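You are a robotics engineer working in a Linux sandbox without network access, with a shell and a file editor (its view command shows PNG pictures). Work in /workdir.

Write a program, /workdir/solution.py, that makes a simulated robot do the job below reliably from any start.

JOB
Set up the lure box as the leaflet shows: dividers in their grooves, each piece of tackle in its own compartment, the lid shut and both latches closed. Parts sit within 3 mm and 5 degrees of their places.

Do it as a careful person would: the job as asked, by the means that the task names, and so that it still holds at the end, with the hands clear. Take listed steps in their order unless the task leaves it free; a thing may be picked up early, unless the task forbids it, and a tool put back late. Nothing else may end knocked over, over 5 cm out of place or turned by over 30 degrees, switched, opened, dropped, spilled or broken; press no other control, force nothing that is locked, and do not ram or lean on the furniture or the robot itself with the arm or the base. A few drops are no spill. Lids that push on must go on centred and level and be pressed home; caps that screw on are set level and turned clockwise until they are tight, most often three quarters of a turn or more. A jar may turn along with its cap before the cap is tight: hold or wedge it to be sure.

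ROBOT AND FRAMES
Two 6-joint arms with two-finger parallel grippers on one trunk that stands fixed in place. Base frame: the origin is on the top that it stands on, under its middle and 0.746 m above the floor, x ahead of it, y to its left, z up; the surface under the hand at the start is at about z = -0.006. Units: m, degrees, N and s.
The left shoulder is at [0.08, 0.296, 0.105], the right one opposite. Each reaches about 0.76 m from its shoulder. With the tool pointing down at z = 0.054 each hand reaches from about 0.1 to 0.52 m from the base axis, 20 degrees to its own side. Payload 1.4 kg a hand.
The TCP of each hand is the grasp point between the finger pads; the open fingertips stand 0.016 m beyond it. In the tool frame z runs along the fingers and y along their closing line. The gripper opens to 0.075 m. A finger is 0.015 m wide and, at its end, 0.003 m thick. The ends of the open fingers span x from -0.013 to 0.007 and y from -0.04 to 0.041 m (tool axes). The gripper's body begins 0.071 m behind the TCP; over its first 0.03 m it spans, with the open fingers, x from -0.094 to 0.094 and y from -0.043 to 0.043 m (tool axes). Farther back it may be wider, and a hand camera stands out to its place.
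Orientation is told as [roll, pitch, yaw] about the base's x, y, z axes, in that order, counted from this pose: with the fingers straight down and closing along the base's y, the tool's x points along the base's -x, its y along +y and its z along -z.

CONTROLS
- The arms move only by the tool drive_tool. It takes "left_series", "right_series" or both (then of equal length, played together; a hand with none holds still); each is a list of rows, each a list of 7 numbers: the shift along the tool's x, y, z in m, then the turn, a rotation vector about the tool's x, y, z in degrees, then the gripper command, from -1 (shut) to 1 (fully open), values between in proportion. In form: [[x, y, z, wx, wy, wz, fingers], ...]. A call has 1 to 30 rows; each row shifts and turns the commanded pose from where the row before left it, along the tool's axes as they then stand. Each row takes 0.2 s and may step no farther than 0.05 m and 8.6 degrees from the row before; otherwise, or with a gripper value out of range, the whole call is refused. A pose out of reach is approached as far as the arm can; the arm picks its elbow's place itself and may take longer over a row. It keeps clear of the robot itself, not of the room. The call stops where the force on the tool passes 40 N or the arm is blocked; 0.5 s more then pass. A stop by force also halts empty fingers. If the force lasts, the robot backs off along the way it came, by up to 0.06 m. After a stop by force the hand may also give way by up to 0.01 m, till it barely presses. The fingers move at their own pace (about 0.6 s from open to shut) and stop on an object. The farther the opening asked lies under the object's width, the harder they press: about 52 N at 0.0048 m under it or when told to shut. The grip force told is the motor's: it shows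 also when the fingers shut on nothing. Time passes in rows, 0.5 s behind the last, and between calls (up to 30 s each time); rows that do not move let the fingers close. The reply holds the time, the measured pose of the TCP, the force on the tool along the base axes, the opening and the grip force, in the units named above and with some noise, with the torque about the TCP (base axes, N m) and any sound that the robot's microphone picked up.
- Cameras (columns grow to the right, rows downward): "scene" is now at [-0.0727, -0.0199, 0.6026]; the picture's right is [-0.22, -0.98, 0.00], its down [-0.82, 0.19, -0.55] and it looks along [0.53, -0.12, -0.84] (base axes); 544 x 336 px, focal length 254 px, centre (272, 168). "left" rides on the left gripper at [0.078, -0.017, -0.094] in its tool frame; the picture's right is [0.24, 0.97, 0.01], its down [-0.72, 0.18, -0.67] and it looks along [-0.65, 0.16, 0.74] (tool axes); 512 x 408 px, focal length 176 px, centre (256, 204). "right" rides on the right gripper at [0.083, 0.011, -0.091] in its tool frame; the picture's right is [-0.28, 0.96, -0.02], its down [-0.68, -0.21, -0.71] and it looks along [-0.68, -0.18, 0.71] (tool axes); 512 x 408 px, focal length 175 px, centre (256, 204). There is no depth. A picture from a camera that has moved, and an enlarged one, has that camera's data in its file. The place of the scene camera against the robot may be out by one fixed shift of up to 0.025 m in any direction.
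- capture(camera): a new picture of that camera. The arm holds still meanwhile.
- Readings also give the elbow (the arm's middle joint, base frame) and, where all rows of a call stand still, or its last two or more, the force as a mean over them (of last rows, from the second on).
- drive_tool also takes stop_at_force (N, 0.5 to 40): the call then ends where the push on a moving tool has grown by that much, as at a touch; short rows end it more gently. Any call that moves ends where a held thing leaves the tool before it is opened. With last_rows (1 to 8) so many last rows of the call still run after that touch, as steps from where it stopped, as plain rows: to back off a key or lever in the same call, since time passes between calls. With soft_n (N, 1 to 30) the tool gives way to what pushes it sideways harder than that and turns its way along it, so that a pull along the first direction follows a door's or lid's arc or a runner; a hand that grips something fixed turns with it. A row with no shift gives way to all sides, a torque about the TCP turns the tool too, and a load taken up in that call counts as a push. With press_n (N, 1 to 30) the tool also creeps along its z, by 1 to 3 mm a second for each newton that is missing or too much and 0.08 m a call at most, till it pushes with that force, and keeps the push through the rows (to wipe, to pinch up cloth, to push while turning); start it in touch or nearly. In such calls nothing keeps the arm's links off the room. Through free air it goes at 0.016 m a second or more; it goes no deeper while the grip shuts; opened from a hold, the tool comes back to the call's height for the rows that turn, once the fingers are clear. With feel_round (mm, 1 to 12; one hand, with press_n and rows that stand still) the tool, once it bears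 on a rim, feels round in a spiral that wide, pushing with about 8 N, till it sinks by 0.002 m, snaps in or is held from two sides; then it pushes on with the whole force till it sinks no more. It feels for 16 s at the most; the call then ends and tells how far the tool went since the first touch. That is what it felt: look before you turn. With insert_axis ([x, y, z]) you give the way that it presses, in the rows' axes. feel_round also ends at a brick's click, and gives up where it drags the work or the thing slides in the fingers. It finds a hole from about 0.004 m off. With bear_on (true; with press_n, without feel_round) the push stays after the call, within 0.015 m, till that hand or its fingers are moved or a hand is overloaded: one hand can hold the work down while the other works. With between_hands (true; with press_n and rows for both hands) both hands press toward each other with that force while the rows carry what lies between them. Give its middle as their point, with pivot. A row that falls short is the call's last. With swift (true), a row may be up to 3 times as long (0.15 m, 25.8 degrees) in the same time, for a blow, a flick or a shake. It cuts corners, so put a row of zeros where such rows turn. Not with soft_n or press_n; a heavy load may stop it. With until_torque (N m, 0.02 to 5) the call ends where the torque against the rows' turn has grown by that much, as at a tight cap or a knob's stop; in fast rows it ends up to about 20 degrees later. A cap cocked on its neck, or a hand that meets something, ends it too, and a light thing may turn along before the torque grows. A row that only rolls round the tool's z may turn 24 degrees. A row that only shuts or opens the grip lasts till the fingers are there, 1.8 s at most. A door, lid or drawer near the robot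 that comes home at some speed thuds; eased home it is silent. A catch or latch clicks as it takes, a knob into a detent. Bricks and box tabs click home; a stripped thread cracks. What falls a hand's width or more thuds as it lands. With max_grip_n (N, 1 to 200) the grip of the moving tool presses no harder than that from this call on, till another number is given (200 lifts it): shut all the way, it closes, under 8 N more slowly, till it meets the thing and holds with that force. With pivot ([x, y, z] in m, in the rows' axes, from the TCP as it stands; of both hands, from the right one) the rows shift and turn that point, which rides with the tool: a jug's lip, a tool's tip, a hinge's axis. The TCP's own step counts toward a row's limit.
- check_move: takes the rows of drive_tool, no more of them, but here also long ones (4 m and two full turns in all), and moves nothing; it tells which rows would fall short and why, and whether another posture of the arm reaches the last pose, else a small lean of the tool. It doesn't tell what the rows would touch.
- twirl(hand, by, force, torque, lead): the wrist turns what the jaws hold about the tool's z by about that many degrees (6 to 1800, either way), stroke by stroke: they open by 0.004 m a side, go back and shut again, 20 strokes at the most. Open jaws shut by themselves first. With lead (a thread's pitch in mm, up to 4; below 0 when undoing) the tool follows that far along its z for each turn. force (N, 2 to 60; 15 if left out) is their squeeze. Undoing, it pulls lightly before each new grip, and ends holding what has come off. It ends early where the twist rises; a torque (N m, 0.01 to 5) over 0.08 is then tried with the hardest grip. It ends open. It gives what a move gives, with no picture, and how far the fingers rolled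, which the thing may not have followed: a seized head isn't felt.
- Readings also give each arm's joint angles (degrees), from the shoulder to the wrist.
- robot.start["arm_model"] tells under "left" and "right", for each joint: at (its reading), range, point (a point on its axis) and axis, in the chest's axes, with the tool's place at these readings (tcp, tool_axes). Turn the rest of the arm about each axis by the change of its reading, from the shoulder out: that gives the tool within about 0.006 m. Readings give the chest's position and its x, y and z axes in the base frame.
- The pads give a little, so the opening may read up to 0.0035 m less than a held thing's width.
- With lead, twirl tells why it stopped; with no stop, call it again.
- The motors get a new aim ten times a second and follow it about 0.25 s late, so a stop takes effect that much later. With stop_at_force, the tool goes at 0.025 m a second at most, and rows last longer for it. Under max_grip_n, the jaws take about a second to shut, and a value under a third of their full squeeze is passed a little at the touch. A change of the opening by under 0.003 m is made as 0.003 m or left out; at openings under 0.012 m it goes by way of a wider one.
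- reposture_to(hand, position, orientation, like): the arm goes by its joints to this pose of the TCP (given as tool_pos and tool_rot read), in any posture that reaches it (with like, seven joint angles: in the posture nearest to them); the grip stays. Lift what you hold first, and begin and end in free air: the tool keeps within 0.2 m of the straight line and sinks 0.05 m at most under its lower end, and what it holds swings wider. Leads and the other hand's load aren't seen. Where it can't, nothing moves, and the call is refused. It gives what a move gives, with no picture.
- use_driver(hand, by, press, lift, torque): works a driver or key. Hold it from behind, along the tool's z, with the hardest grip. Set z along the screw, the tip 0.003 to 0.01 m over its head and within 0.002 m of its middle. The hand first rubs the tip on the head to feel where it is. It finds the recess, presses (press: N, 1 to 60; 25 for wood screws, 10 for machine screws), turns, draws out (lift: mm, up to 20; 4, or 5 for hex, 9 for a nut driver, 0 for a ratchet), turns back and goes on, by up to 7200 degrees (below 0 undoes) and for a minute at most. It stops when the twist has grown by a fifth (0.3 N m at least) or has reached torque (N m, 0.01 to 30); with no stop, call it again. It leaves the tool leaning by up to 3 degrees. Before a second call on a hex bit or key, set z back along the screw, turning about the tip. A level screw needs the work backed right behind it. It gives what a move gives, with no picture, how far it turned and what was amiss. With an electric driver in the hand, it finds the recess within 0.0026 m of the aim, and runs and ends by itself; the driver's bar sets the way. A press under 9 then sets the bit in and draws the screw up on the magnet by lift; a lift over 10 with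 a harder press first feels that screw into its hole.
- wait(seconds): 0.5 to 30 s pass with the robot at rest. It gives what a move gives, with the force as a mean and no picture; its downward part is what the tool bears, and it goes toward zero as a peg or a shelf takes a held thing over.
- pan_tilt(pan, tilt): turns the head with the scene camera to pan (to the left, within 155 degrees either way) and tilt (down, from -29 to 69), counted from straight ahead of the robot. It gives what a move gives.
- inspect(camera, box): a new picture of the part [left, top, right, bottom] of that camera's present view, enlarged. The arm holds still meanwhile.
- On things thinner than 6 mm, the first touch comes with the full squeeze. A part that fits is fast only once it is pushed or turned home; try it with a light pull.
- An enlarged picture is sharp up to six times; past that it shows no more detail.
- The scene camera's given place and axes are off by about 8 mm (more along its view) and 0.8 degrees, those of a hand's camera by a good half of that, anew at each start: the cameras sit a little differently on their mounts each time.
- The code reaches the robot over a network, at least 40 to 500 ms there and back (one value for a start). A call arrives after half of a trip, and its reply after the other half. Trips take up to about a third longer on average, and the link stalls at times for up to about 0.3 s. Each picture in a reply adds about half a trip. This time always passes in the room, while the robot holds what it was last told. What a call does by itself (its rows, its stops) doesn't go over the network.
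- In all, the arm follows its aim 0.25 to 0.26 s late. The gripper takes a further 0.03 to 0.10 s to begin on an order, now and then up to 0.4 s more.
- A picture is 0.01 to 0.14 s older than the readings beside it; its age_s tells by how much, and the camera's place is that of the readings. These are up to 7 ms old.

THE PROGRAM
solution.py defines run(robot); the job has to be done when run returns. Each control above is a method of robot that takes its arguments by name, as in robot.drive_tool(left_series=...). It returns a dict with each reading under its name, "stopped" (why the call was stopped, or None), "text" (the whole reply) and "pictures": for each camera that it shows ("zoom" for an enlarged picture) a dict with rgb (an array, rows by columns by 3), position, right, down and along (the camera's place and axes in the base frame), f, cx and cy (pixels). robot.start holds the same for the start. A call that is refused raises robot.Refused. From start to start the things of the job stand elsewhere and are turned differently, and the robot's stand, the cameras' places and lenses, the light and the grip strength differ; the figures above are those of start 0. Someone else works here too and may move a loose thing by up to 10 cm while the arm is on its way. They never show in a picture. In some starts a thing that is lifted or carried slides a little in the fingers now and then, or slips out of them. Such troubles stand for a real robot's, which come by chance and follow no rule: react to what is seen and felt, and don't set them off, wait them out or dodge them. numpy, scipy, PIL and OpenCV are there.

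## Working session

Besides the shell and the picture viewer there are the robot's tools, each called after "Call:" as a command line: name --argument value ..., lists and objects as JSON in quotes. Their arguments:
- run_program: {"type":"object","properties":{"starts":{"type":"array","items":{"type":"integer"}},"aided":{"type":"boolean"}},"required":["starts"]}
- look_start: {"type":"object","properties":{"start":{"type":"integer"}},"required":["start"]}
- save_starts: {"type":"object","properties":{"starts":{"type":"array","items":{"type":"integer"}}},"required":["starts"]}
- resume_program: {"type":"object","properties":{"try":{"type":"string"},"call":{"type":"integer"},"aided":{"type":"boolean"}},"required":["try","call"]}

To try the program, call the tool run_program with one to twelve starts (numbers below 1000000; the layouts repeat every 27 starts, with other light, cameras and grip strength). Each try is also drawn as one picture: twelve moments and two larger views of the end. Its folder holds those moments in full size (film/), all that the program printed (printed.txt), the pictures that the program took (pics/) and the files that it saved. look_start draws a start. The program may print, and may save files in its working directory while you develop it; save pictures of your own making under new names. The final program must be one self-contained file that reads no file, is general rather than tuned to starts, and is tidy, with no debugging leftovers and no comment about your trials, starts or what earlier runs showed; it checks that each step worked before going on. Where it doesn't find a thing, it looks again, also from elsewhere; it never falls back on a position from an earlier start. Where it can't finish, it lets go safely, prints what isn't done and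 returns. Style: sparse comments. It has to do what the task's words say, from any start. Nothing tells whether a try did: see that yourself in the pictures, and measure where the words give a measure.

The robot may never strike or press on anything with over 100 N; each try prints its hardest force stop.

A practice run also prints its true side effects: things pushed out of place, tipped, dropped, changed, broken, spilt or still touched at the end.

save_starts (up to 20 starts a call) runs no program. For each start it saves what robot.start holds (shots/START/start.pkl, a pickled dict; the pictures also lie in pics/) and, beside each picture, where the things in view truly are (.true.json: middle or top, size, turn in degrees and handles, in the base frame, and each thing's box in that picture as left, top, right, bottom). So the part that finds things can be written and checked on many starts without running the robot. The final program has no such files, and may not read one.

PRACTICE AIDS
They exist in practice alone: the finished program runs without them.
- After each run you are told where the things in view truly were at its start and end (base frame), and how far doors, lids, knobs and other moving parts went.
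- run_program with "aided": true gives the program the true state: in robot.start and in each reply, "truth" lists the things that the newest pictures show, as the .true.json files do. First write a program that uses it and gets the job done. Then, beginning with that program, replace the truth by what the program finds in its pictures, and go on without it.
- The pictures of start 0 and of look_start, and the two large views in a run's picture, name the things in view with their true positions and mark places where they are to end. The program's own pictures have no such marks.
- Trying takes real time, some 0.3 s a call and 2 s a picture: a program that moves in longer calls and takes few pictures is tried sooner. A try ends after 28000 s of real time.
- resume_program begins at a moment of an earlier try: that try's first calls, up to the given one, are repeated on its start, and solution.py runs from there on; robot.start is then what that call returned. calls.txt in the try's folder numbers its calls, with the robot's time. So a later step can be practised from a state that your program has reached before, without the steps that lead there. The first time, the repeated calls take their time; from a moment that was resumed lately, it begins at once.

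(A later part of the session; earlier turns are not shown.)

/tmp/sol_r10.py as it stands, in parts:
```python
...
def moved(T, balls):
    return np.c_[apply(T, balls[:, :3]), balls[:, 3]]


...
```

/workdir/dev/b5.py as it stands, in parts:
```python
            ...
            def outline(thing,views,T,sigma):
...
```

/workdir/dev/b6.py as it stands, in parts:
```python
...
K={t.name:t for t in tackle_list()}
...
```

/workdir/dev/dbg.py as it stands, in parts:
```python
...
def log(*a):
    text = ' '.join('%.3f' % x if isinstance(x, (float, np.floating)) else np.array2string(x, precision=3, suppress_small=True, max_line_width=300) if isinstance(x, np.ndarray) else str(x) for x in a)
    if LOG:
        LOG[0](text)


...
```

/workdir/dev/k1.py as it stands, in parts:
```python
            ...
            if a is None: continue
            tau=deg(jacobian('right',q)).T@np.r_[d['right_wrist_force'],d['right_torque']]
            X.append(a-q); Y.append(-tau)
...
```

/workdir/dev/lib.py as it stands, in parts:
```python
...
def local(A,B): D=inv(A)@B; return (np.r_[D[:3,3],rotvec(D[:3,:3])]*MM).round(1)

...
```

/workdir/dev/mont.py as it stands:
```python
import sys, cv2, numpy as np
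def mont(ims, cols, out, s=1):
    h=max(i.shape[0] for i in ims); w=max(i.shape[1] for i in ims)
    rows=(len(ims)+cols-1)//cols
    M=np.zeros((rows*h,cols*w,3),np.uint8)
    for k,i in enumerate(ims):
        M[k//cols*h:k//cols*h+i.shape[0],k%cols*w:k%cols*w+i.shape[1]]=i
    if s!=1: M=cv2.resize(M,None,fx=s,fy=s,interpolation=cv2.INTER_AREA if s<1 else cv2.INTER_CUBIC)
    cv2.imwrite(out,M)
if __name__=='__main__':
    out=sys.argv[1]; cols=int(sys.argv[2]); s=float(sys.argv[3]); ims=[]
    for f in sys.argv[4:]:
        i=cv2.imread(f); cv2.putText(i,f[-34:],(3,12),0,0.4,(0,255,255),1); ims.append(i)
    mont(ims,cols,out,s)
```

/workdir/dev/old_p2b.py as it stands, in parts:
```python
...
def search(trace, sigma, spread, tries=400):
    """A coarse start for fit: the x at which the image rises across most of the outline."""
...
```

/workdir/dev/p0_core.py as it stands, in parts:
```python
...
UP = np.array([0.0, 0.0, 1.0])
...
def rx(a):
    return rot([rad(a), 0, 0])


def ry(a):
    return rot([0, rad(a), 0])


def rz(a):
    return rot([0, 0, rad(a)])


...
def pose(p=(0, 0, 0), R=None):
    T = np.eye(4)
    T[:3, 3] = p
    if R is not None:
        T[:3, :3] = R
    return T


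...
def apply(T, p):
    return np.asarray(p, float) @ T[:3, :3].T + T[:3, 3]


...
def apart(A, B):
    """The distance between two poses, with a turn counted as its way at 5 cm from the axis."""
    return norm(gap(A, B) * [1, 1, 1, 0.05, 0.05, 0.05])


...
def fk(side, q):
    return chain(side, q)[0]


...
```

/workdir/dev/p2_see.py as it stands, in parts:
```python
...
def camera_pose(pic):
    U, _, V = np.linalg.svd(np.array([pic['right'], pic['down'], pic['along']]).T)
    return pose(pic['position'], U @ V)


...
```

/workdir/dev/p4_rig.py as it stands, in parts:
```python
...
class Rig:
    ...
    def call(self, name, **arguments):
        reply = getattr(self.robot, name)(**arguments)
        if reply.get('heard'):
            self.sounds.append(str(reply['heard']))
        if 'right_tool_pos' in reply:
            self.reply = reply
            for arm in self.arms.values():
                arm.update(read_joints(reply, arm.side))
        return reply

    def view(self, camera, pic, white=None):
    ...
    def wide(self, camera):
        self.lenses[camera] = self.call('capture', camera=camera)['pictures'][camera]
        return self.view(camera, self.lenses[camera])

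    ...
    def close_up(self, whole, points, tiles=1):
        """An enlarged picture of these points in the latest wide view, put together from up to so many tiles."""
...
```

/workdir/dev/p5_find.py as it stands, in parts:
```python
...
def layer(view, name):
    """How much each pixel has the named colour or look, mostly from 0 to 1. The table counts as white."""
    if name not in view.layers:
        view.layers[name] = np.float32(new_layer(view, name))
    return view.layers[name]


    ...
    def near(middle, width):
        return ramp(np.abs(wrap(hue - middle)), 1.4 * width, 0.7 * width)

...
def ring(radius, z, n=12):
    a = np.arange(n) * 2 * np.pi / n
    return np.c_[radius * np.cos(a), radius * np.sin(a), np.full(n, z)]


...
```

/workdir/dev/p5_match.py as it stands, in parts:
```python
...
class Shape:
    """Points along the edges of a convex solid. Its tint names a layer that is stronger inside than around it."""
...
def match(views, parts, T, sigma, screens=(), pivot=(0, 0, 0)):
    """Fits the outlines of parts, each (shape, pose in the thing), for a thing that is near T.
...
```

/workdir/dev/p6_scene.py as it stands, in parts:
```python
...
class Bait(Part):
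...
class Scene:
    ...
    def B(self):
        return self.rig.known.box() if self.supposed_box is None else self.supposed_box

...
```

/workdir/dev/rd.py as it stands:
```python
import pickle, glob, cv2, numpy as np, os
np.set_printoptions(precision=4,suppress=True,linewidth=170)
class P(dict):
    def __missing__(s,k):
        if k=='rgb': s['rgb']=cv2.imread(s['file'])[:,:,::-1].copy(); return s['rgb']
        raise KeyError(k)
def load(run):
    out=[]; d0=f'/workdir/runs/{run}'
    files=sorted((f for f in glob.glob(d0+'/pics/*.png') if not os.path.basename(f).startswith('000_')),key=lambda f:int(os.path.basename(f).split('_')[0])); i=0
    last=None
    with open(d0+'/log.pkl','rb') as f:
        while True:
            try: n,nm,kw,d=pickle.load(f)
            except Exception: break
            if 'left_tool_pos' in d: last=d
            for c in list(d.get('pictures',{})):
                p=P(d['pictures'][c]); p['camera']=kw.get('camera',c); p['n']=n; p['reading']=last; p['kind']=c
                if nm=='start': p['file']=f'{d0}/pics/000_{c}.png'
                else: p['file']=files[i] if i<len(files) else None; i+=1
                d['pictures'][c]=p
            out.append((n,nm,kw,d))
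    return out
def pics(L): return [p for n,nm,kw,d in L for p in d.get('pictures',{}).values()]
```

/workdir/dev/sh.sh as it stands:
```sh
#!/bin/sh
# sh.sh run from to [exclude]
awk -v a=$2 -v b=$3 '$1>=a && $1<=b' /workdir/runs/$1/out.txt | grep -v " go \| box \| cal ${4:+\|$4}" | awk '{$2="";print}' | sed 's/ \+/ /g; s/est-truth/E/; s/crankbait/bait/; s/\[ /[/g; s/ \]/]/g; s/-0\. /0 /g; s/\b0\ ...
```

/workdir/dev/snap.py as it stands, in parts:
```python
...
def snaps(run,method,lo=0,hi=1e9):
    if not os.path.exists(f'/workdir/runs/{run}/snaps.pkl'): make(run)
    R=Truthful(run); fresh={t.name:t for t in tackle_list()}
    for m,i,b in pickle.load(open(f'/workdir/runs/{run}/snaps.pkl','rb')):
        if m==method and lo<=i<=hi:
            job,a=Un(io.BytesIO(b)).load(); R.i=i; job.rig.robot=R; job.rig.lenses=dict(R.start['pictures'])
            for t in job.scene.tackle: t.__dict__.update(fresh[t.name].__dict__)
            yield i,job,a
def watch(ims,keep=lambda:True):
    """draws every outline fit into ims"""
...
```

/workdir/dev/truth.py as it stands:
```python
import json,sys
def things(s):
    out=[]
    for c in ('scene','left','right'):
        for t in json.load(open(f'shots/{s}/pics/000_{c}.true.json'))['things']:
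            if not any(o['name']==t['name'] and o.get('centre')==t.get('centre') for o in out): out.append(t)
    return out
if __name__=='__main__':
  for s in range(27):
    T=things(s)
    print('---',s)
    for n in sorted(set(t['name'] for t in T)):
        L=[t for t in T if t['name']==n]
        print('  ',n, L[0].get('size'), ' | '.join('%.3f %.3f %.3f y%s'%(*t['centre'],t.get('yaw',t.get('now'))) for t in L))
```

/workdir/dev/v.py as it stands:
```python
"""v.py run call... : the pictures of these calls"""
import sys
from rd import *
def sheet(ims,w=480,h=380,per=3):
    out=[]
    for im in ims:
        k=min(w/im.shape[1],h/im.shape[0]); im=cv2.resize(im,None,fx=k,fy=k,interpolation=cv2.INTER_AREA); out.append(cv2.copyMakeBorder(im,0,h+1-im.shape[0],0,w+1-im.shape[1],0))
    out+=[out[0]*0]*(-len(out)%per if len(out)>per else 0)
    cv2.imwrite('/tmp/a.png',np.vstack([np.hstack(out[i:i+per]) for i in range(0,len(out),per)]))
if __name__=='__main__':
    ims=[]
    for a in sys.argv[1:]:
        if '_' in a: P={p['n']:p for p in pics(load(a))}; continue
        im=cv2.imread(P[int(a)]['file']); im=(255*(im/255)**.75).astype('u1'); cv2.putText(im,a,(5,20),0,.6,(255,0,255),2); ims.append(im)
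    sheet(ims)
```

View /tmp/a.png

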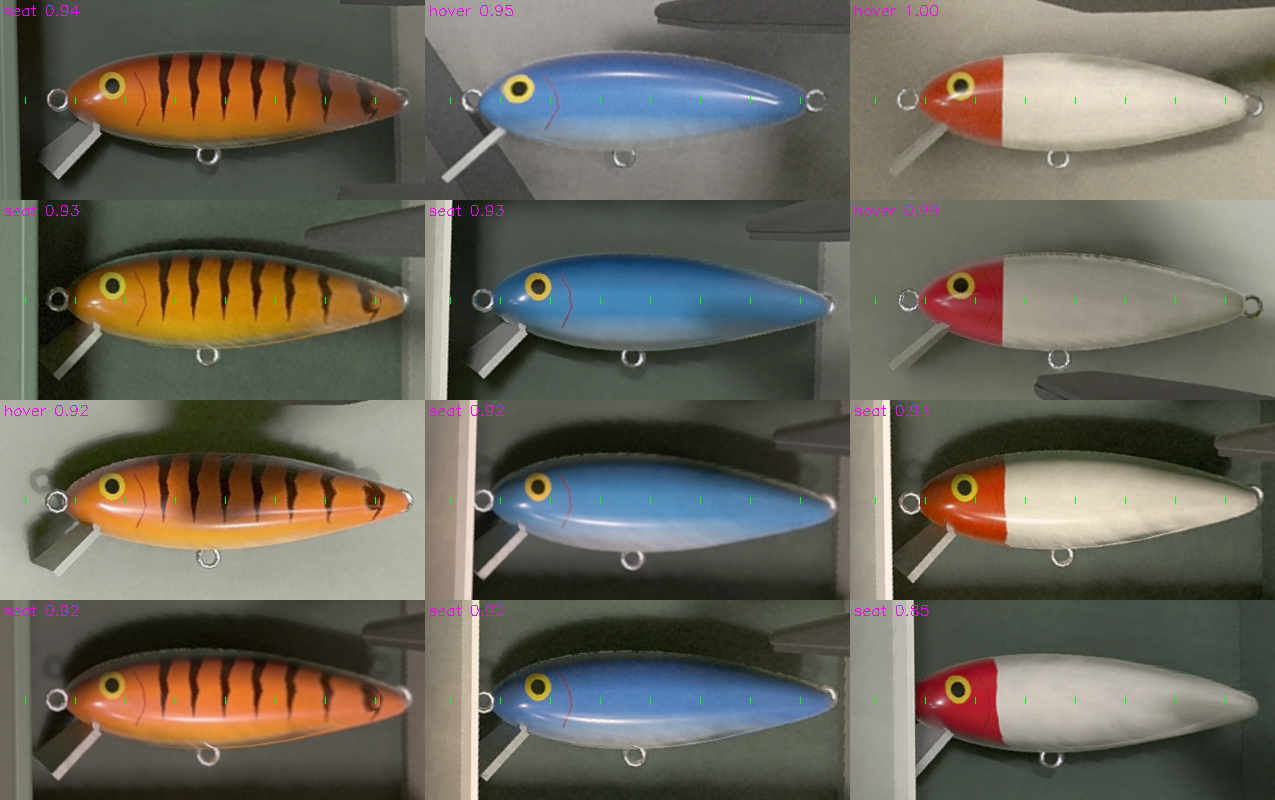

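```bash
cd /workdir/dev; cat > b7.py <<'E'
from b6 import *
old_layer=lib.new_layer
def new_layer(view,name):
    if name=='dark': return -layer(view,'light')
    if name in CH: return np.log(cv2.GaussianBlur(view.rgb,(0,0),.7)+10.)@CH[name]
    return old_layer(view,name)
CH={'cool':[-1,0,1],'warm':[1,-.5,-.5]}
lib.new_layer=new_layer
prof=np.array([[-31.3,-29.5,-25,-19.5,-14.4,-5,5,15,25,31,34],[1.5,3.8,6.2,7.9,8.9,9.7,9.2,7.8,5.4,3.3,1.5]]).T/1000
pts=np.vstack([np.c_[np.full(20,x),ring(w,0,20)[:,:2]*[1,.94]+[0,.009]] for x,w in prof])
def dot(T,r,tint=None,n=12): return Shape(apply(T,np.vstack([ring(r,0,n),ring(r,1e-4,n)])),tint)
EYE=pose([-.0225,.0028,.0152],rx(-22)@ry(-15))
rings=[dot(pose([x,y,.009]),.002,None,10) for x,y in((-.0335,0),(.0358,0),(-.0035,-.0113))]
def shapes(name,var):
    c=name.split()[0]
    if var=='old': return K[name].shapes
    ch='c' in var
    S=[Shape(pts),Shape(pts[:100],'warm' if ch else 'red')] if c=='white' else [Shape(pts,{'blue':'cool','orange':'warm'}[c] if ch else c)]
    return S+[Bait.lip]+[dot(EYE,.0015,'dark',16)]*('e' in var)+[dot(EYE,.0029,None,12)]*('i' in var)+rings*('r' in var)
def test(var):
    rng=np.random.default_rng(0); R=[]
    for d in D:
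        if d['tilt'] and d['tilt']>8: continue
        parts=[(s,pose()) for s in shapes(d['name'],var)]; sg=[.003,.003,.0003,0,0,.12]
        for v in d['views']:
            T0=d['true']@pose([*rng.normal(size=2)*.002,0],rz(rng.normal()*3))
            f=lambda T: match([v],parts,T,sg,d['screens'],.009*UP)
            T,q=f(T0); _,qf=f(T0@pose(R=rz(180))); Tw,qw=f(T0@pose(rz(rng.uniform(0,360))@[.018,0,0],rz(rng.uniform(-40,40))))
            R.append([*local(d['true'],T)[[0,1,5]],q,qf,qw if apart(T,Tw)>.005 else 0,{'hover':0,'seat':1,'held':2}[d['kind']]+(v.camera=='scene')])
    R=np.array(R); o=var
    for k in range(4):
        r=R[R[:,-1]==k]; o+='\n  %d n%d mean %s sd %s q %s flip margin %s wrong %s'%(k,len(r),r[:,:3].mean(0).round(1),r[:,:3].std(0).round(1),np.percentile(r[:,3],[0,10,50]).round(2),np.percentile(r[:,3]-r[:,4],[0,10,50]).round(2),np.percentile(r[:,5],[90,100]).round(2))
    return o
if __name__=='__main__':
    from multiprocessing import Pool
    with Pool(2) as P:
        for o in P.imap(test,sys.argv[1:]): print(o,flush=True)
E
time OMP_NUM_THREADS=1 timeout 575 python3 b7.py old p pc pce pcei pceir
```

```text
old
  0 n37 mean [ 0.1  0.5 -0. ] sd [2.1 1.8 1.2] q [0.23 0.28 0.35] flip margin [-0.05  0.07  0.11] wrong [0.21 0.25]
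  1 n43 mean [ 0.5 -1.1 -0.5] sd [1.9 0.7 1.3] q [0.28 0.31 0.37] flip margin [-0.03  0.01  0.11] wrong [0.22 0.37]
  2 n27 mean [-0.1 -0.8 -0.8] sd [1.5 1.2 2.3] q [0.19 0.26 0.33] flip margin [-0.05 -0.02  0.05] wrong [0.17 0.25]
  3 n27 mean [-0.2 -0.4  0.8] sd [1.  1.9 4.6] q [0.   0.   0.35] flip margin [-0.07  0.    0.08] wrong [0.14 0.25]
p
  0 n37 mean [-0.7  0.5  0.1] sd [2.4 1.9 1.1] q [0.22 0.28 0.37] flip margin [-0.02  0.05  0.13] wrong [0.21 0.24]
  1 n43 mean [-0.4 -1.  -0.4] sd [1.3 0.6 1.2] q [0.26 0.32 0.39] flip margin [-0.05  0.02  0.11] wrong [0.21 0.38]
  2 n27 mean [-1.3 -0.9 -0.6] sd [1.1 0.9 1.4] q [0.15 0.27 0.33] flip margin [-0.12 -0.03  0.08] wrong [0.18 0.21]
  3 n27 mean [-0.1 -0.9  1.3] sd [1.3 1.  2. ] q [0.   0.   0.32] flip margin [-0.12 -0.    0.1 ] wrong [0.13 0.24]
pc
  0 n37 mean [-0.7  0.5  0. ] sd [2.5 1.7 1. ] q [0.22 0.32 0.41] flip margin [0.   0.06 0.15] wrong [0.21 0.24]
  1 n43 mean [-0.5 -1.  -0.3] sd [1.4 0.7 1. ] q [0.32 0.38 0.46] flip margin [-0.07 -0.    0.14] wrong [0.24 0.34]
  2 n27 mean [-1.5 -0.9 -0.5] sd [1.1 1.2 1.7] q [0.09 0.3  0.36] flip margin [-0.13 -0.06  0.03] wrong [0.21 0.25]
  3 n27 mean [-0.1 -1.   1.2] sd [1.3 1.1 2.1] q [0.   0.   0.34] flip margin [-0.13 -0.02  0.06] wrong [0.15 0.24]
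pce
  0 n37 mean [-0.8  0.5 -0.2] sd [2.7 1.7 0.9] q [0.23 0.33 0.43] flip margin [0.05 0.13 0.21] wrong [0.19 0.24]
  1 n43 mean [-0.7 -1.   0.2] sd [1.6 0.8 1.4] q [0.4  0.41 0.5 ] flip margin [0.05 0.13 0.21] wrong [0.22 0.33]
  2 n27 mean [ 0.  -0.7 -0.1] sd [1.8 1.1 1.6] q [0.09 0.28 0.35] flip margin [-0.09  0.01  0.13] wrong [0.19 0.25]
  3 n27 mean [ 0.2 -0.9  1.1] sd [1.3 1.1 1.7] q [0.   0.   0.31] flip margin [-0.18 -0.03  0.05] wrong [0.15 0.2 ]
pcei
  0 n37 mean [-0.7  0.5 -0.1] sd [2.6 1.7 0.9] q [0.23 0.32 0.43] flip margin [0.09 0.15 0.23] wrong [0.17 0.24]
  1 n43 mean [-0.7 -1.1 -0. ] sd [1.6 0.7 0.7] q [0.39 0.44 0.51] flip margin [0.09 0.2  0.26] wrong [0.2  0.33]
  2 n27 mean [-0.1 -0.7 -0.1] sd [2.  1.1 1.6] q [0.09 0.24 0.34] flip margin [-0.05  0.07  0.14] wrong [0.17 0.25]
  3 n27 mean [ 0.1 -0.5  0.4] sd [1.3 1.6 4.8] q [0.   0.   0.31] flip margin [-0.17 -0.04  0.02] wrong [0.15 0.2 ]
pceir
  0 n37 mean [-0.8  0.5 -0.2] sd [2.4 1.7 0.7] q [0.19 0.26 0.36] flip margin [0.06 0.11 0.2 ] wrong [0.14 0.24]
  1 n43 mean [-0.6 -1.1 -0. ] sd [1.5 0.6 0.7] q [0.3  0.34 0.46] flip margin [0.07 0.16 0.25] wrong [0.17 0.22]
  2 n27 mean [ 0.3 -0.8 -0.5] sd [1.4 1.1 1.9] q [0.17 0.22 0.28] flip margin [0.01 0.07 0.12] wrong [0.13 0.16]
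  3 n27 mean [ 0.2 -0.8  1. ] sd [0.8 1.2 1.7] q [0.   0.   0.28] flip margin [-0.08  0.    0.06] wrong [0.12 0.15]
real	2m36.813s
user	4m28.624s
sys	0m12.559s
```

```bash
cd /workdir/dev; X="down\|hover\|held\| set "; ./sh.sh 034_start220 262 272 "$X"; ./sh.sh 034_start220 322 335 "$X"; echo;  ./sh.sh 034_start223 338 350 "$X"; ./sh.sh 034_start223 390 440 "$X"; echo; ./sh.sh 034_start218 205 262 "$X"
```

```text
267 seat red bobber 0.539 [-0.3 -1.4 0 0 0 0.] E [-1. 0.9 0.]
267 == stow the split shot tub
267 plan split shot tub 13.257 13.550 6.581
268 BARRED right hand would fall short: row 24 (row 24: the arm would meet the robot's body; short by 0.006 m and 1.0 degrees; no clear posture reaches the last
268 TROUBLE there is no free way for the right arm
268 plan split shot tub 13.257 13.550 4.320
326 seat split shot tub 0.654 [0.3 0 0 0 0 0.] E [-0.5 0.9 0.]
326 == stow the yellow bobber
326 plan yellow bobber 14.000 7.105 9.171
329 sight 0.004 False
329 found yellow bobber [0.445 -0.251 -0.004] 0.000 0.942 0.703
329 take yellow bobber 13.550 right (-15, 0, 0) 13.550 moved [-51.2 5.9 -0.1 0 0 0.] E [-2.6 -1.6 -0.1]
329 TROUBLE the yellow bobber is not where it was
329 plan yellow bobber 14.000 7.105 9.171
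332 sight 0.685 False
332 take yellow bobber 13.550 right (-15, 0, 0) 13.550 moved [-0.3 -0.7 -0.2 0 0 0.] E [-2.6 -2.3 -0.2]

342 stopover 11.160 [0.24 0.14 -0.003]
346 sight 0.489 False
346 take yellow bobber 13.340 right (-22, 0, 0) moved [12.2 2.7 0.3 0 0 0.] E [8.1 14.1 0.8]
346 TROUBLE the yellow bobber is not where it was
346 plan yellow bobber 13.100 7.811 -inf
397 seat yellow bobber 0.682 [-0.5 0.8 0 0 0 0.] E [0.5 0.1 0.]
397 == stow the swivel tub
397 plan swivel tub 13.100 13.550 13.824
400 sight 0.459 False
400 take swivel tub 13.012 right (-22, 0, 15) moved [10.3 5.5 0.3 0 0 0.] E [3. 13.5 0.9]
400 TROUBLE the swivel tub is not where it was
400 plan swivel tub 13.100 13.550 -inf
408 found swivel tub [0.609 -0.159 -0.003] 0.000 0.979 0.633
408 stopover 15.828 [0.42 -0.48 -0.003]
412 sight 0.525 False
412 take swivel tub 13.100 right (-30, 0, 15) 13.100 moved [-8.6 -7.7 -0.5 0 0 0.] E [1.7 2. 0.4]
416 gripped 0.006 45.800 [-1.6, -1.2, -3.7]
418 TROUBLE the fingers did not get hold of the swivel tub
418 plan swivel tub 13.100 13.550 13.272
421 sight 0.506 False
421 take swivel tub 11.030 right (-22, 0, 15) moved [9.2 7.9 0.3 0 0 0.] E [3.4 14.1 0.7]
421 TROUBLE the swivel tub is not where it was
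421 plan swivel tub 13.100 13.550 -inf
429 found swivel tub [0.609 -0.159 -0.003] 0.000 0.977 0.629
429 stopover 15.828 [0.42 -0.48 -0.003]
433 sight 0.561 False
433 take swivel tub 13.100 right (-30, 0, 15) 13.100 moved [-8.5 -7.3 -0.3 0 0 0.] E [1.9 3. 0.4]
437 gripped 0.001 30.500 [-3.0, -0.9, 2.1]

205 home [-0.192 -0.383 0.06] [0.7, -0.7, 5.6]
210 seat divider 0.733 [0.1 0 0.4 0 0.1 -0.1] E [-0.2 -0.2 0.9] yaw 0.1
210 == fit divider 6
210 plan divider -inf 13.760 -inf
217 SLIDE rack 9.250 [15.1 -19.9 0 0 0 0.] (0, 0, 0) 10.980 []
219 found yellow bobber [0.419 -0.536 -0.005] 0.000 0.571 0.429
219 rack [0.461 -0.332 -0.006] -37.701 0.473
219 take rack 10.980 right (0, 0, 0) 9.000 moved [4.7 -3.1 0 0 0 -0.5] truth: none
224 gripped 0.001 59.200 [9.4, -2.1, -0.2]
225 slid [1.4 -0.4 0.5 0.1 0.2 0.2] [-8.1, 1.8, -0.5]
228 found yellow bobber [0.42 -0.535 -0.005] 0.000 0.565 0.428
228 rack [0.457 -0.35 -0.005] -36.889 0.467
228 after [-2.4 0.1 0.6 0 0 0.3]
228 plan divider 10.453 13.760 12.832
230 rack [0.457 -0.35 -0.005] -36.652 0.435
230 take divider 10.453 right (-22, 0, 90) 10.016 moved [-0.5 -0.1 0 0 0 0.2] E [117. -19.2 2.5] yaw 7.3
232 gripped 0.001 0.000 [0.1, 0.2, 2.8]
234 TROUBLE the fingers did not get hold of the divider
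234 plan divider 10.290 13.760 12.351
236 rack [0.457 -0.35 -0.005] -36.702 0.429
236 take divider 10.016 right (-22, 0, 90) 9.842 moved [-0.2 0.1 0 0 0 -0.] E [116.8 -19.1 2.5] yaw 7.3
239 gripped 0.000 0.000 [-0.3, 1.9, 1.7]
241 TROUBLE the fingers did not get hold of the divider
241 plan divider 10.056 13.760 12.160
243 rack [0.458 -0.35 -0.005] -36.603 0.411
243 take divider 9.842 right (-22, 0, 90) 10.145 moved [0.4 0.2 0 0 0 0.1] E [117.2 -18.8 2.5] yaw 7.4
247 gripped 0.001 0.000 [-1.7, -0.6, -2.9]
249 TROUBLE the fingers did not get hold of the divider
249 plan divider 10.366 13.760 12.494
251 rack [0.457 -0.349 -0.005] -36.477 0.430
251 take divider 10.145 right (-22, 0, 90) 9.725 moved [-0.4 -0.1 0 0 0 0.1] E [116.7 -18.9 2.5] yaw 7.5
256 gripped 0.001 0.000 [-1.1, 0.0, -2.7]
258 TROUBLE the fingers did not get hold of the divider
258 plan divider 10.098 13.760 12.032
260 rack [0.457 -0.35 -0.005] -36.587 0.423
260 take divider 9.725 right (-22, 0, 90) 9.802 moved [0 -0.3 0 0 0 -0.1] E [116.8 -19.2 2.5] yaw 7.4
```

```bash
cd /workdir/dev; grep -n " go " ../runs/034_start223/out.txt | awk -F: '{print $2}' | awk '$1>=340 && $1<=435' | cut -c1-80; python3 - <<'E'
from lib import *
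L=load('034_start218'); last=None
for e in L:
    t=[(x['centre'].round(3).tolist(),x['yaw'],x.get('tilt')) for x in e[3].get('truth') or [] if x['name']=='divider' and x['centre'][1]<-.28 and 1]
    if t and e[0]>150 and e[0]<232 and t!=last: print(e[0],t); last=t
E
python3 v.py 034_start223 399 400 411 034_start218 219 230 212
```

```text
344 597 go right [ 1. 58. 35. 65.  0.  1.] 15 None
348 610 go right [-125.    0.   65.   75.    0.    0.] 19 None
356 625 go right [ 2. 51. 50. 49.  1.  1.] 14 None
367 651 go right [75. 41. 65. 66. 28. 73.] 22 None
372 663 go right [70. 47. 54. 74. 13. 69.] 2 None
382 683 go right [ 46.  12. 102.  66.  14.  87.] 9 None
398 709 go right [15. 60. 29. 69. -0. -0.] 12 None
402 721 go right [-125.    0.   65.   75.    0.    0.] 2 None
410 736 go right [15. 52. 47. 51. -0.  0.] 2 None
419 750 go right [14. 61. 28. 70. -1. -0.] 2 None
423 762 go right [-125.    0.   65.   75.    0.    0.] 2 None
431 777 go right [15. 52. 47. 52. -0.  0.] 2 NoneTraceback (most recent call last):
  File "<stdin>", line 4, in <module>
AttributeError: 'list' object has no attribute 'round'. Did you mean: 'count'?
Traceback (most recent call last):
  File "/workdir/dev/v.py", line 14, in <module>
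    im=cv2.imread(P[int(a)]['file']); im=(255*(im/255)**.75).astype('u1'); cv2.putText(im,a,(5,20),0,.6,(255,0,255),2); ims.append(im)
                  ~^^^^^^^^
KeyError: 212
```

View /tmp/a.png

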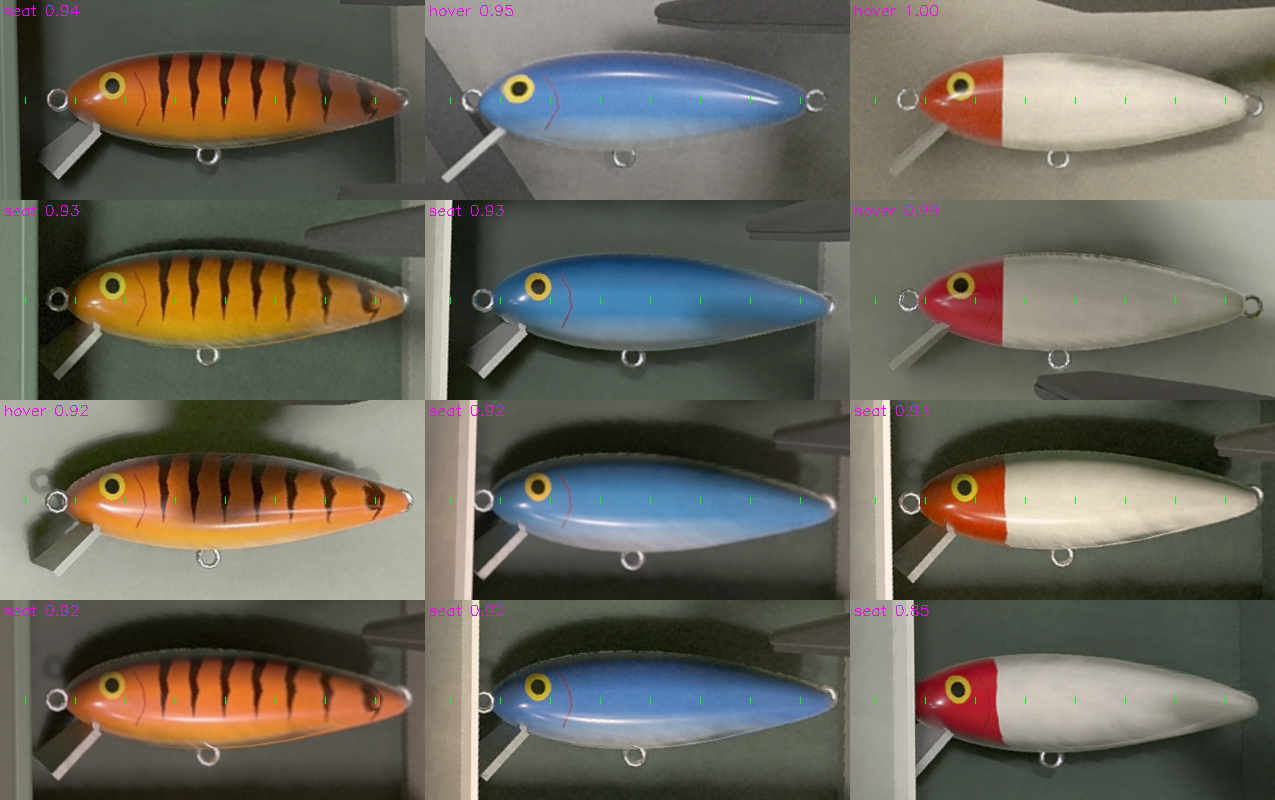

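```bash
cd /workdir/dev; sed -i "s/^def sheet/import os\nif os.path.exists('\/tmp\/a.png'): os.remove('\/tmp\/a.png')\ndef sheet/; s/im=cv2.imread(P\[int(a)\]\['file'\])/a=str(min(P,key=lambda n:abs(n-int(a)-.1))); im=cv2.imread(P[int(a)]['file'])/" v.py; python3 - <<'E'
from lib import *
L=load('034_start218'); last=None
for e in L:
    t=[(np.round(x['centre'],3).tolist(),x['yaw'],x.get('tilt')) for x in e[3].get('truth') or [] if x['name']=='divider' and x['centre'][0]>.36]
    if t and e[0]>170 and e[0]<232 and t!=last: print(e[0],t); last=t
L=load('034_start223')
for n in(398,399,410,411): print(n,L[n][3].get('right_joint angles'),L[n][3].get('right_tool_pos'),L[n][3].get('right_wrist_force'),L[n][3]['text'][-150:].replace('\n',' ') if n==398 else '', [(np.round(p['position'],4)) for p in L[n][3]['pictures'].values()])
E
python3 v.py 034_start223 399 400 411 034_start218 219 230 212
```

```text
171 [([0.525, -0.383, 0.017], -38.0, 0), ([0.552, -0.404, 0.017], -38.0, 0)]
193 [([0.524, -0.382, 0.052], -38.0, 0), ([0.553, -0.405, 0.017], -38.0, 0)]
194 [([0.553, -0.405, 0.017], -38.0, 0)]
223 [([0.552, -0.405, 0.017], -38.0, 0)]
225 [([0.55, -0.424, 0.018], -37.0, 0)]
226 [([0.55, -0.424, 0.017], -37.0, 0)]
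398 [13.7, 60.2, 0.0, 28.5, 66.1, 90.5, -1.9] [0.5997, -0.1714, 0.0658] [-10.7, -2.1, -2.2] f: [120.0, -110.0] chest position: [-0.0, 0.0001, 0.1049] chest axes: [[1.0, 0.0, 0.0], [0.0, 1.0, 0.0], [0.0, 0.0, 1.0]] head pan, tilt: [-6.2, 57.9] []
399 None None None  [array([ 0.4832, -0.1864,  0.1129])]
410 [15.3, 51.7, 0.0, 46.6, 48.1, 90.4, -0.5] [0.6147, -0.1502, 0.0685] [-10.9, -3.1, -1.4]  []
411 None None None  [array([ 0.4927, -0.1676,  0.0979])]
```

View /tmp/a.png

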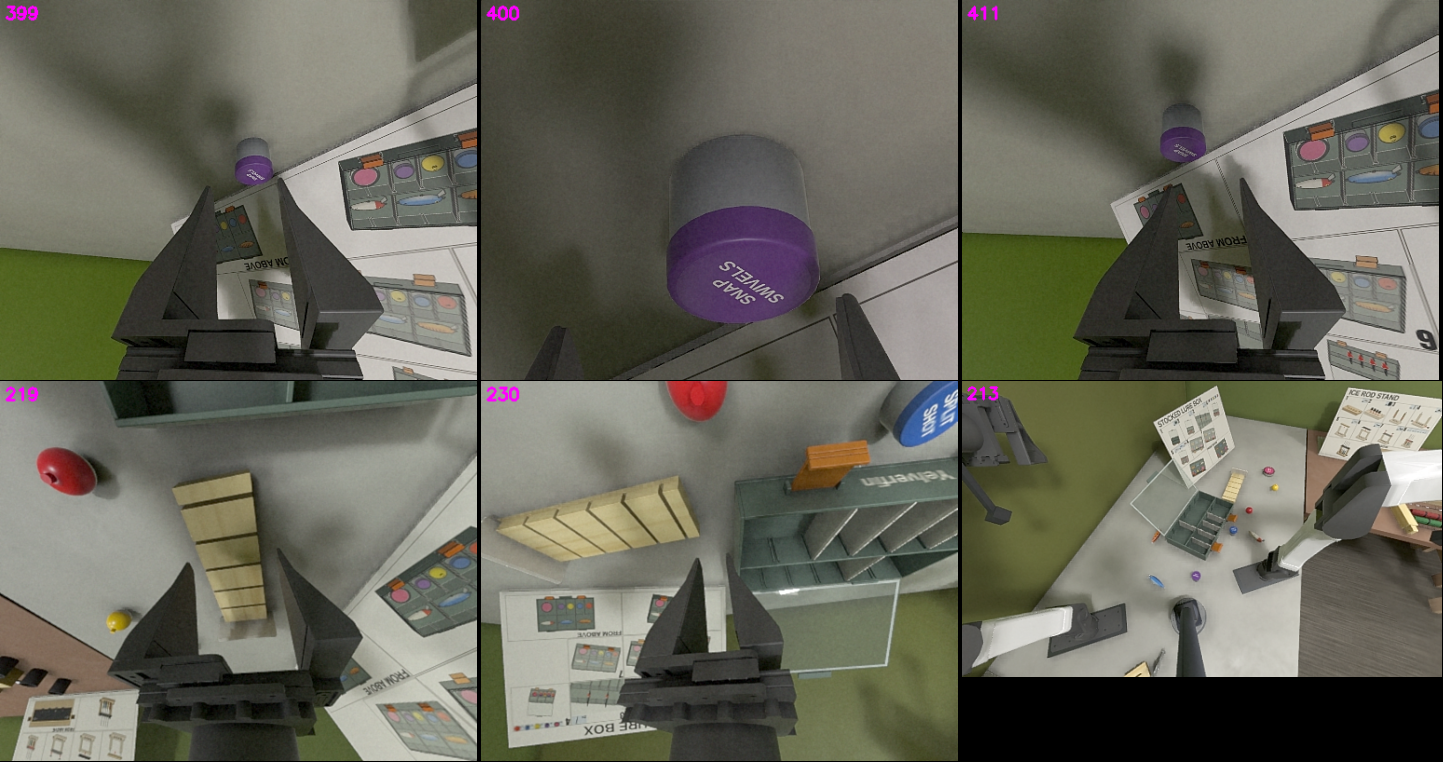

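```bash
cd /workdir/dev; cat > /tmp/t.py <<'E'
from snap import *
from v import sheet
ims=[]; watch(ims)
for i,job,(t,arm) in snaps('034_start223','sight',395,425):
    T=t.T; wide=job.rig.wide('right'); near=job.rig.close_up(wide,moved(T,t.balls+[0,0,0,.02]))
    print(i,arm.read.round(1),near.q.round(1),arm.q.round(1),local(near.told,near.T),local(near.told,fk('right',arm.read)@job.known.mount['right']))
    for sz in(.0003,.005):
        S,q=job.scene.outline(t,[near],T,[.005,.005,sz,0,0,0]); print('  ',S[:3,3].round(4),round(q,2))
print(job.known.x[33:53].round(3)); print(np.sqrt(np.diag(job.known.cov))[33:53].round(3))
sheet(ims[:6],400,320,3)
E
PYTHONPATH=. python3 /tmp/t.py; grep -n "def joints_near" -A12 p0_core.py
```

```text
151:def joints_near(side, q, T, doubt):
152-    """Joint angles within about doubt of q that fit the tool's reading T."""
153-    weight = 1 / np.array([0.0001] * 3 + [0.001] * 3)
154-    J = jacobian(side, q) * weight[:, None]
155-    return q + np.linalg.solve(J.T @ J + np.eye(6) / doubt ** 2, J.T @ (weight * gap(fk(side, q), T)))
156-
157-
158-def read_joints(reply, side):
159-    q = np.array(reply[side + '_joint angles'])[[0, 1, 3, 4, 5, 6]] - [0, 0, 0, 0, 90, 0]
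160-    if side == 'left':
161-        q *= [-1, 1, 1, 1, -1, -1]
162-    return joints_near(side, q, read_pose(reply, side), 0.04)
163-Traceback (most recent call last):
  File "/tmp/t.py", line 1, in <module>
    from snap import *
  File "/workdir/dev/snap.py", line 4, in <module>
    import lib
  File "/workdir/dev/lib.py", line 4, in <module>
    from rd import *
  File "/workdir/dev/rd.py", line 1, in <module>
    import pickle, glob, cv2, numpy as np, os
ModuleNotFoundError: No module named 'cv2'
```

```bash
cd /workdir/dev; cp /tmp/t.py t.py; python3 t.py
```

```text
Traceback (most recent call last):
  File "/workdir/dev/t.py", line 5, in <module>
    T=t.T; wide=job.rig.wide('right'); near=job.rig.close_up(wide,moved(T,t.balls+[0,0,0,.02]))
                                                                  ~~~~~^^^^^^^^^^^^^^^^^^^^^^^
  File "parts", line 180, in moved
  File "parts", line 62, in apply
    def true_box(T):
    
TypeError: 'NoneType' object is not subscriptable
```

```bash
cd /workdir/dev; sed -i "s/395,425/398,425/" t.py; python3 t.py
```

```text
398 [13.7 60.1 28.5 66.1  0.5 -2. ] [13.9 60.1 28.5 66.1  0.6 -1.9] [14.4 60.7 28.9 69.4 -0.3 -0.2] [ 5.7  2.3  6.7  4.  -0.4  0.9] [ 0.  0.  0.  0. -0. -0.]
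   [ 0.6203 -0.1543 -0.0019] 0.46
   [ 0.6177 -0.1548  0.0003] 0.54
410 [15.3 51.6 46.7 48.1  0.4 -0.4] [15.1 51.6 46.7 48.1  0.5 -0.4] [15.6 52.2 47.  51.4 -0.4  1.3] [ 2.4  0.5  7.2  4.1 -0.7  0.9] [ 0.  0.  0.  0. -0. -0.]
   [ 0.6115 -0.162  -0.0022] 0.52
   [ 0.6126 -0.1621 -0.003 ] 0.56
419 [13.7 61.1 26.4 67.   0.2 -2.5] [13.9 61.1 26.4 67.   0.3 -2.5] [14.4 61.8 26.8 70.2 -0.6 -0.8] [ 5.6  2.   7.   4.  -0.4  0.9] [ 0.  0.  0.  0. -0. -0.]
   [ 0.6209 -0.1541 -0.0021] 0.5
   [ 0.6188 -0.1545 -0.0003] 0.56
[ 0.512  0.23   0.382  2.952 -0.835  1.745  0.03  -0.003  0.137 -0.004 -0.001  0.005 -0.002  0.006  0.002  0.014 -0.001 -0.    -0.003  0.002]
[0.591 0.166 0.388 0.218 0.079 0.389 0.012 0.052 0.106 0.    0.001 0.001 0.001 0.001 0.007 0.004 0.004 0.003 0.001 0.002]
```

View /tmp/a.png

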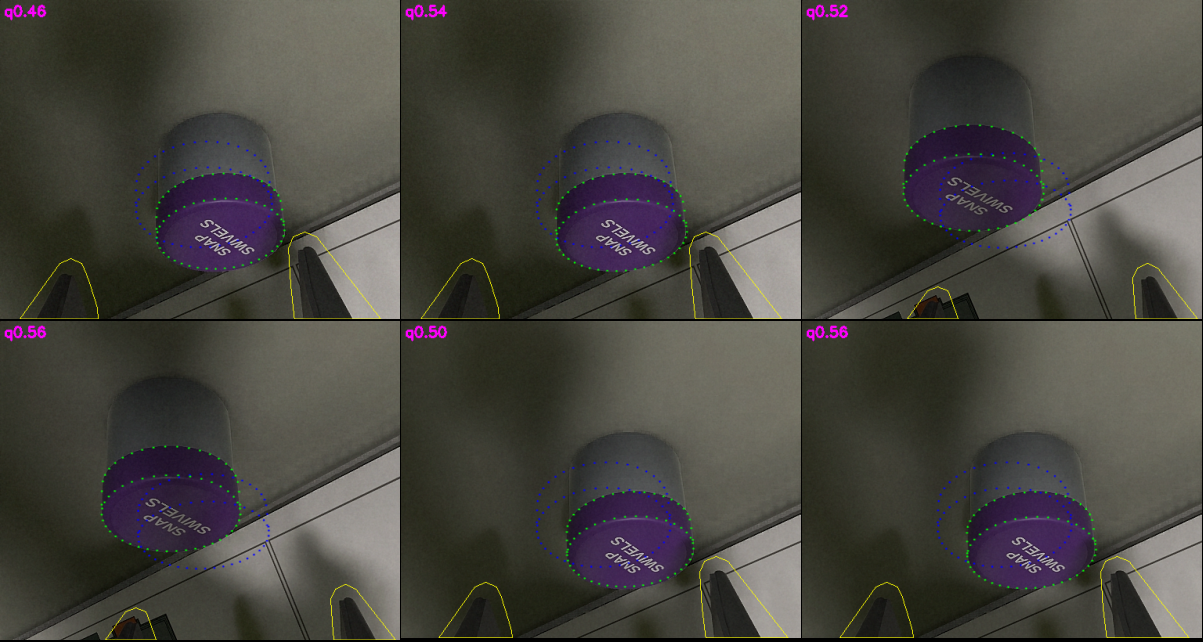

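```bash
cd /workdir/dev; cat > t.py <<'E'
from snap import *
import re
for run in sys.argv[1:]:
    E={int(l.split()[0]):np.array(re.search(r'est-truth \[(.*?)\]',l).group(1).split(),float) for l in open('/workdir/runs/%s/out.txt'%run) if ' take ' in l and 'est-truth' in l and 'bait' not in l}
    print(run)
    for i,job,(t,arm) in snaps(run,'sight'):
        n=next((k for k in(i+1,i+2) if k in E),None)
        if n:
            e=rz(-arm.q[0])@job.scene.B[:3,:3]@E[n]; r0=arm.read.copy(); l0=arm.links.copy(); job.rig.wide(arm.side)
            print(' ',i,t.name[:7].ljust(7),arm.q.round().astype(int),'lag',(arm.links-arm.read).round(2)[[0,3,4,5]],'creep',(arm.read-r0).round(2)[:2],'rad,tan',e[:2].round(1))
E
python3 t.py 034_start223 034_start224
```

```text
034_start223
  49 divider [  1  32  76  73   0 -51] lag [ 0.18  0.03 -0.08 -0.05] creep [-0.   -0.04] rad,tan [2.3 2. ]
  79 divider [  4  26  85  71   0 -47] lag [ 0.17  0.02 -0.08  0.04] creep [ 0.01 -0.13] rad,tan [1.9 3.7]
  109 divider [ -2  39  65  78   0 -54] lag [ 0.18  0.03 -0.03  0.05] creep [-0.  -0.1] rad,tan [4.8 2.4]
  149 divider [ -7  40  61  75  -7 -58] lag [ 0.15 -0.01  0.08  0.03] creep [ 0.03 -0.03] rad,tan [6.1 3. ]
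  176 divider [-12  45  53  76 -13 -62] lag [0.18 0.03 0.08 0.03] creep [-0.02 -0.1 ] rad,tan [4.8 2.7]
  206 divider [-16  55  36  81 -20 -66] lag [0.18 0.03 0.08 0.05] creep [-0.03 -0.1 ] rad,tan [10.6  8.6]
  241 red bob [16 34 77 55  4 16] lag [ 0.18  0.03  0.08 -0.05] creep [-0.02 -0.02] rad,tan [1.5 1.4]
  268 split s [ 13 -11 128  49   3  13] lag [ 0.17 -0.03 -0.08 -0.05] creep [ 0.01 -0.05] rad,tan [1.  0.6]
  304 split s [54 12 99 70 14 95] lag [-0.18 -0.03 -0.06 -0.05] creep [ 0.   -0.01] rad,tan [-0.8  0.3]
  320 split s [ 52  12 100  68 -16 -87] lag [ 0.17  0.03  0.08 -0.  ] creep [ 0.01 -0.13] rad,tan [-0.2 -0.7]
  344 yellow  [ 2 59 33 66  1  1] lag [-0.17 -0.03  0.07  0.01] creep [-0.01  0.06] rad,tan [15.5  4.8]
  356 yellow  [ 2 51 51 49  1  1] lag [-0.18 -0.03 -0.03 -0.02] creep [0.06 0.04] rad,tan [4.2 2.3]
  372 yellow  [69 46 54 75 13 69] lag [ 0.15 -0.03  0.06 -0.04] creep [ 0.03 -0.05] rad,tan [-2.1  1.9]
  398 swivel  [14 61 29 69  0  0] lag [ 0.17 -0.01  0.07  0.05] creep [ 0.01 -0.05] rad,tan [12.8  5.1]
  410 swivel  [16 52 47 51  0  1] lag [-0.18  0.03  0.07 -0.05] creep [ 0.01 -0.06] rad,tan [ 2.6 -0.3]
  419 swivel  [14 62 27 70 -1 -1] lag [ 0.18 -0.03  0.07 -0.01] creep [ 0.   -0.14] rad,tan [13.6  5.1]
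  431 swivel  [15 52 46 51 -1  1] lag [-0.18  0.03  0.04 -0.05] creep [0.03 0.09] rad,tan [3.6 0.1]
  443 swivel  [-28  23  92  53  -6 -27] lag [-0.18 -0.03 -0.08 -0.05] creep [ 0.01 -0.04] rad,tan [3.8 3.1]
  470 swivel  [ 38  13 100  66  14  79] lag [-0.18 -0.03  0.08 -0.05] creep [0.02 0.04] rad,tan [-0.   0.8]
  489 leader  [103 -25 139  59   3  28] lag [-0.18  0.   -0.04 -0.05] creep [0.1  0.07] rad,tan [-2.2 -0.5]
034_start224
  46 divider [  2  33  75  73   0 -50] lag [ 0.18 -0.03  0.08  0.05] creep [-0.03 -0.  ] rad,tan [2.2 3.3]
  74 divider [  6  27  84  71   0 -48] lag [ 0.18 -0.03  0.03 -0.05] creep [-0.02 -0.05] rad,tan [ 1.5 -0.5]
  102 divider [  0  40  63  78   0 -54] lag [ 0.18 -0.03  0.01 -0.05] creep [-0.02 -0.04] rad,tan [1.9 2.1]
  132 divider [ -5  43  58  76  -7 -59] lag [ 0.18 -0.03  0.08 -0.04] creep [-0.05 -0.07] rad,tan [2.1 1.8]
  170 divider [-17  40  66  72  -9 108] lag [ 0.17 -0.03  0.06 -0.05] creep [0.01 0.28] rad,tan [2.1 2.5]
  200 divider [-19  51  46  81  -9 107] lag [ 0.17 -0.03 -0.08 -0.05] creep [0.01 0.11] rad,tan [0.7 3.3]
  247 red bob [  4 -13 132  47   1   4] lag [ 0.14  0.03 -0.07 -0.01] creep [ 0.04 -0.02] rad,tan [ 3.  -1.4]
  279 split s [17 37 71 59  4 16] lag [ 0.18  0.03 -0.07 -0.05] creep [-0.03 -0.08] rad,tan [1.4 0.6]
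  311 yellow  [-22  20  97  49  -6 -21] lag [ 0.18  0.03 -0.04 -0.03] creep [-0.02 -0.03] rad,tan [3.7 2.6]
  355 box     [ 40  13  96  63  -2 -10] lag [-0.18  0.03  0.08 -0.05] creep [ 0.   -0.07] rad,tan [-22.3  -0.3]
  365 swivel  [ 74  12 105  55  -1   0] lag [-0.18  0.03 -0.07 -0.05] creep [ 0.02 -0.11] rad,tan [-1.4 -1. ]
  397 swivel  [ 28  26  85  50  -9 -21] lag [ 0.18  0.03  0.08 -0.02] creep [-0.05 -0.1 ] rad,tan [-0.5  0.4]
  417 swivel  [ 29  32  75  60  -6 -21] lag [-0.16  0.03  0.03 -0.05] creep [-0.02 -0.12] rad,tan [-0.6  0.7]
  436 swivel  [ 28  26  83  51  -9 -21] lag [0.18 0.03 0.08 0.  ] creep [-0.01 -0.07] rad,tan [0.3 0.1]
  460 leader  [-2 58 39 53 -2 -2] lag [-0.16  0.03  0.08 -0.05] creep [-0.02 -0.1 ] rad,tan [ 0.8 -1.5]
  477 leader  [ 81  16 102  47  -3  -9] lag [-0.18  0.03 -0.07 -0.05] creep [ 0.  -0.1] rad,tan [-2.5  1.1]
  746 box     [ 35  34  69  79  -2 -16] lag [-0.18  0.03  0.08  0.01] creep [ 0.01 -0.11] rad,tan [-22.1  -2.7]
```

```bash
cd /workdir/dev; sed -i 's/        if n:/        if n and arm.q[2]<46:/' t.py; python3 t.py 034_start216 034_start218 034_start219 034_start220 034_start222 034_start225 029_start114 029_start116 029_start118 029_start110 028_start119 | cut -c1-50,73-; python3 - <<'E'
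from snap import *
L=load('034_start223')
for n in(344,356,398,410):
    print(n,L[n][3]['time_s'],L[n][3]['right_torque'],L[n][3]['right_elbow'],[(p['age_s'],np.round(p['position'],4)) for k in(1,2) for p in L[n+k][3]['pictures'].values()])
print(L[398][3]['text'][:300])
E
```

```text
034_start216
  202 divider [-15  51  41  77 -19 -59] lag [ 0.18eep [0.   0.06] rad,tan [1.2 2.7]
  231 divider [-20  56  35  72 -32 -60] lag [ 0.18eep [-0.01 -0.03] rad,tan [0.1 5.5]
  383 yellow  [  8  60  38  41   2 -29] lag [-0.17eep [-0.01 -0.03] rad,tan [0.8 2.6]
034_start218
034_start219
  251 divider [-36  51  42  76 -10 -42] lag [0.15 [ 0.03 -0.01] rad,tan [ 0.7 -1.9]
034_start220
034_start222
  216 red bob [-17  57  36  75  -8 -31] lag [ 0.16eep [ 0.02 -0.01] rad,tan [5.2 0.7]
  370 swivel  [11 60 31 69  4 10] lag [ 0.15 -0.010.02 -0.  ] rad,tan [2.5 0.5]
034_start225
  234 divider [  0  54  38  80 -11 -49] lag [ 0.18eep [0.   0.11] rad,tan [9.4 5. ]
  261 divider [ -7  51  45  68 -25 -54] lag [ 0.18eep [-0.02  0.02] rad,tan [5.5 4.4]
  289 divider [-11  57  35  68 -31 -55] lag [ 0.17eep [0.01 0.07] rad,tan [ 9.8 11.8]
029_start114
  269 red bob [-17  58  34  76  -7 -31] lag [0.18 [ 0.   -0.08] rad,tan [3.2 2.2]
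  393 swivel  [11 59 33 68  4 10] lag [0.18 0.03 0 -0.11] rad,tan [1.3 0.4]
029_start116
  463 leader  [-2 58 39 54 -2 -2] lag [-0.16 -0.030.02  0.05] rad,tan [ 0.7 -3.9]
029_start118
  143 divider [-10  55  35  81 -11 -46] lag [0.18 [-0.01 -0.02] rad,tan [-2.  -3.1]
  169 divider [-16  53  40  69 -23 -50] lag [0.18 [ 0.   -0.03] rad,tan [-2.1 -1.9]
  200 divider [-21  53  42  65 -30 -53] lag [0.18 [-0.01 -0.02] rad,tan [-1.  1.]
  209 divider [-20  54  41  65 -30 -52] lag [ 0.17eep [-0.02 -0.07] rad,tan [-1.2 -2.9]
  255 divider [-23  59  31  72 -31 -56] lag [ 0.18eep [ 0.   -0.05] rad,tan [-1.7 -3. ]
  294 red bob [-22  63  34  42  -5  -6] lag [-0.17eep [-0.01 -0.1 ] rad,tan [-1.1 -6.6]
  337 split s [ 3 55 38 73  1  3] lag [ 0.18  0.030.01 -0.13] rad,tan [-1.8  0.4]
  420 yellow  [-10  60  43  32  11  38] lag [-0.18eep [ 0.03 -0.06] rad,tan [-1.1 -6.4]
029_start110
  227 divider [-12  49  46  79 -13 -62] lag [ 0.18eep [-0.   -0.11] rad,tan [-2.9 -0.6]
  266 divider [-19  51  44  75 -28 -67] lag [ 0.18eep [-0.03 -0.05] rad,tan [ 0.5 -0. ]
  448 leader  [-32  60  33  69 -11 -29] lag [ 0.18eep [-0.01 -0.04] rad,tan [-1.  -1.3]
028_start119
344 597.4 [-0.04, -0.03, -0.07] [0.306, -0.294, 0.2419] [(0.044, array([ 0.4995, -0.2771,  0.1058])), (0.04, array([ 0.4995, -0.2771,  0.1058]))]
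356 625.1 [-0.03, -0.1, -0.11] [0.2831, -0.294, 0.2729] [(0.045, array([ 0.5083, -0.2753,  0.0922])), (0.031, array([ 0.5083, -0.2753,  0.0922]))]
398 709.2 [-0.02, -0.09, -0.05] [0.302, -0.2409, 0.2361] [(0.041, array([ 0.4832, -0.1864,  0.1129])), (0.026, array([ 0.4832, -0.1864,  0.1129]))]
410 735.6 [-0.01, 0.11, -0.06] [0.2791, -0.24, 0.2692] [(0.051, array([ 0.4927, -0.1676,  0.0979])), (0.026, array([ 0.4927, -0.1676,  0.0979]))]
time_s: 709.2
left_tool_pos: [0.3464, 0.2969, 0.3817]
left_tool_rot: [0.1, -56.3, -0.8]
left_wrist_force: [-1.2, -0.7, -3.1]
left_mean force: [-0.97, -0.07, -4.3]
left_torque: [-0.07, 0.14, -0.03]
left_gripper_width: 0.0749
left_grip_force: 0.1
left_joint angles: [0.6, -15.9, 0.0, 69.9, 69.6, 89.9, 
```

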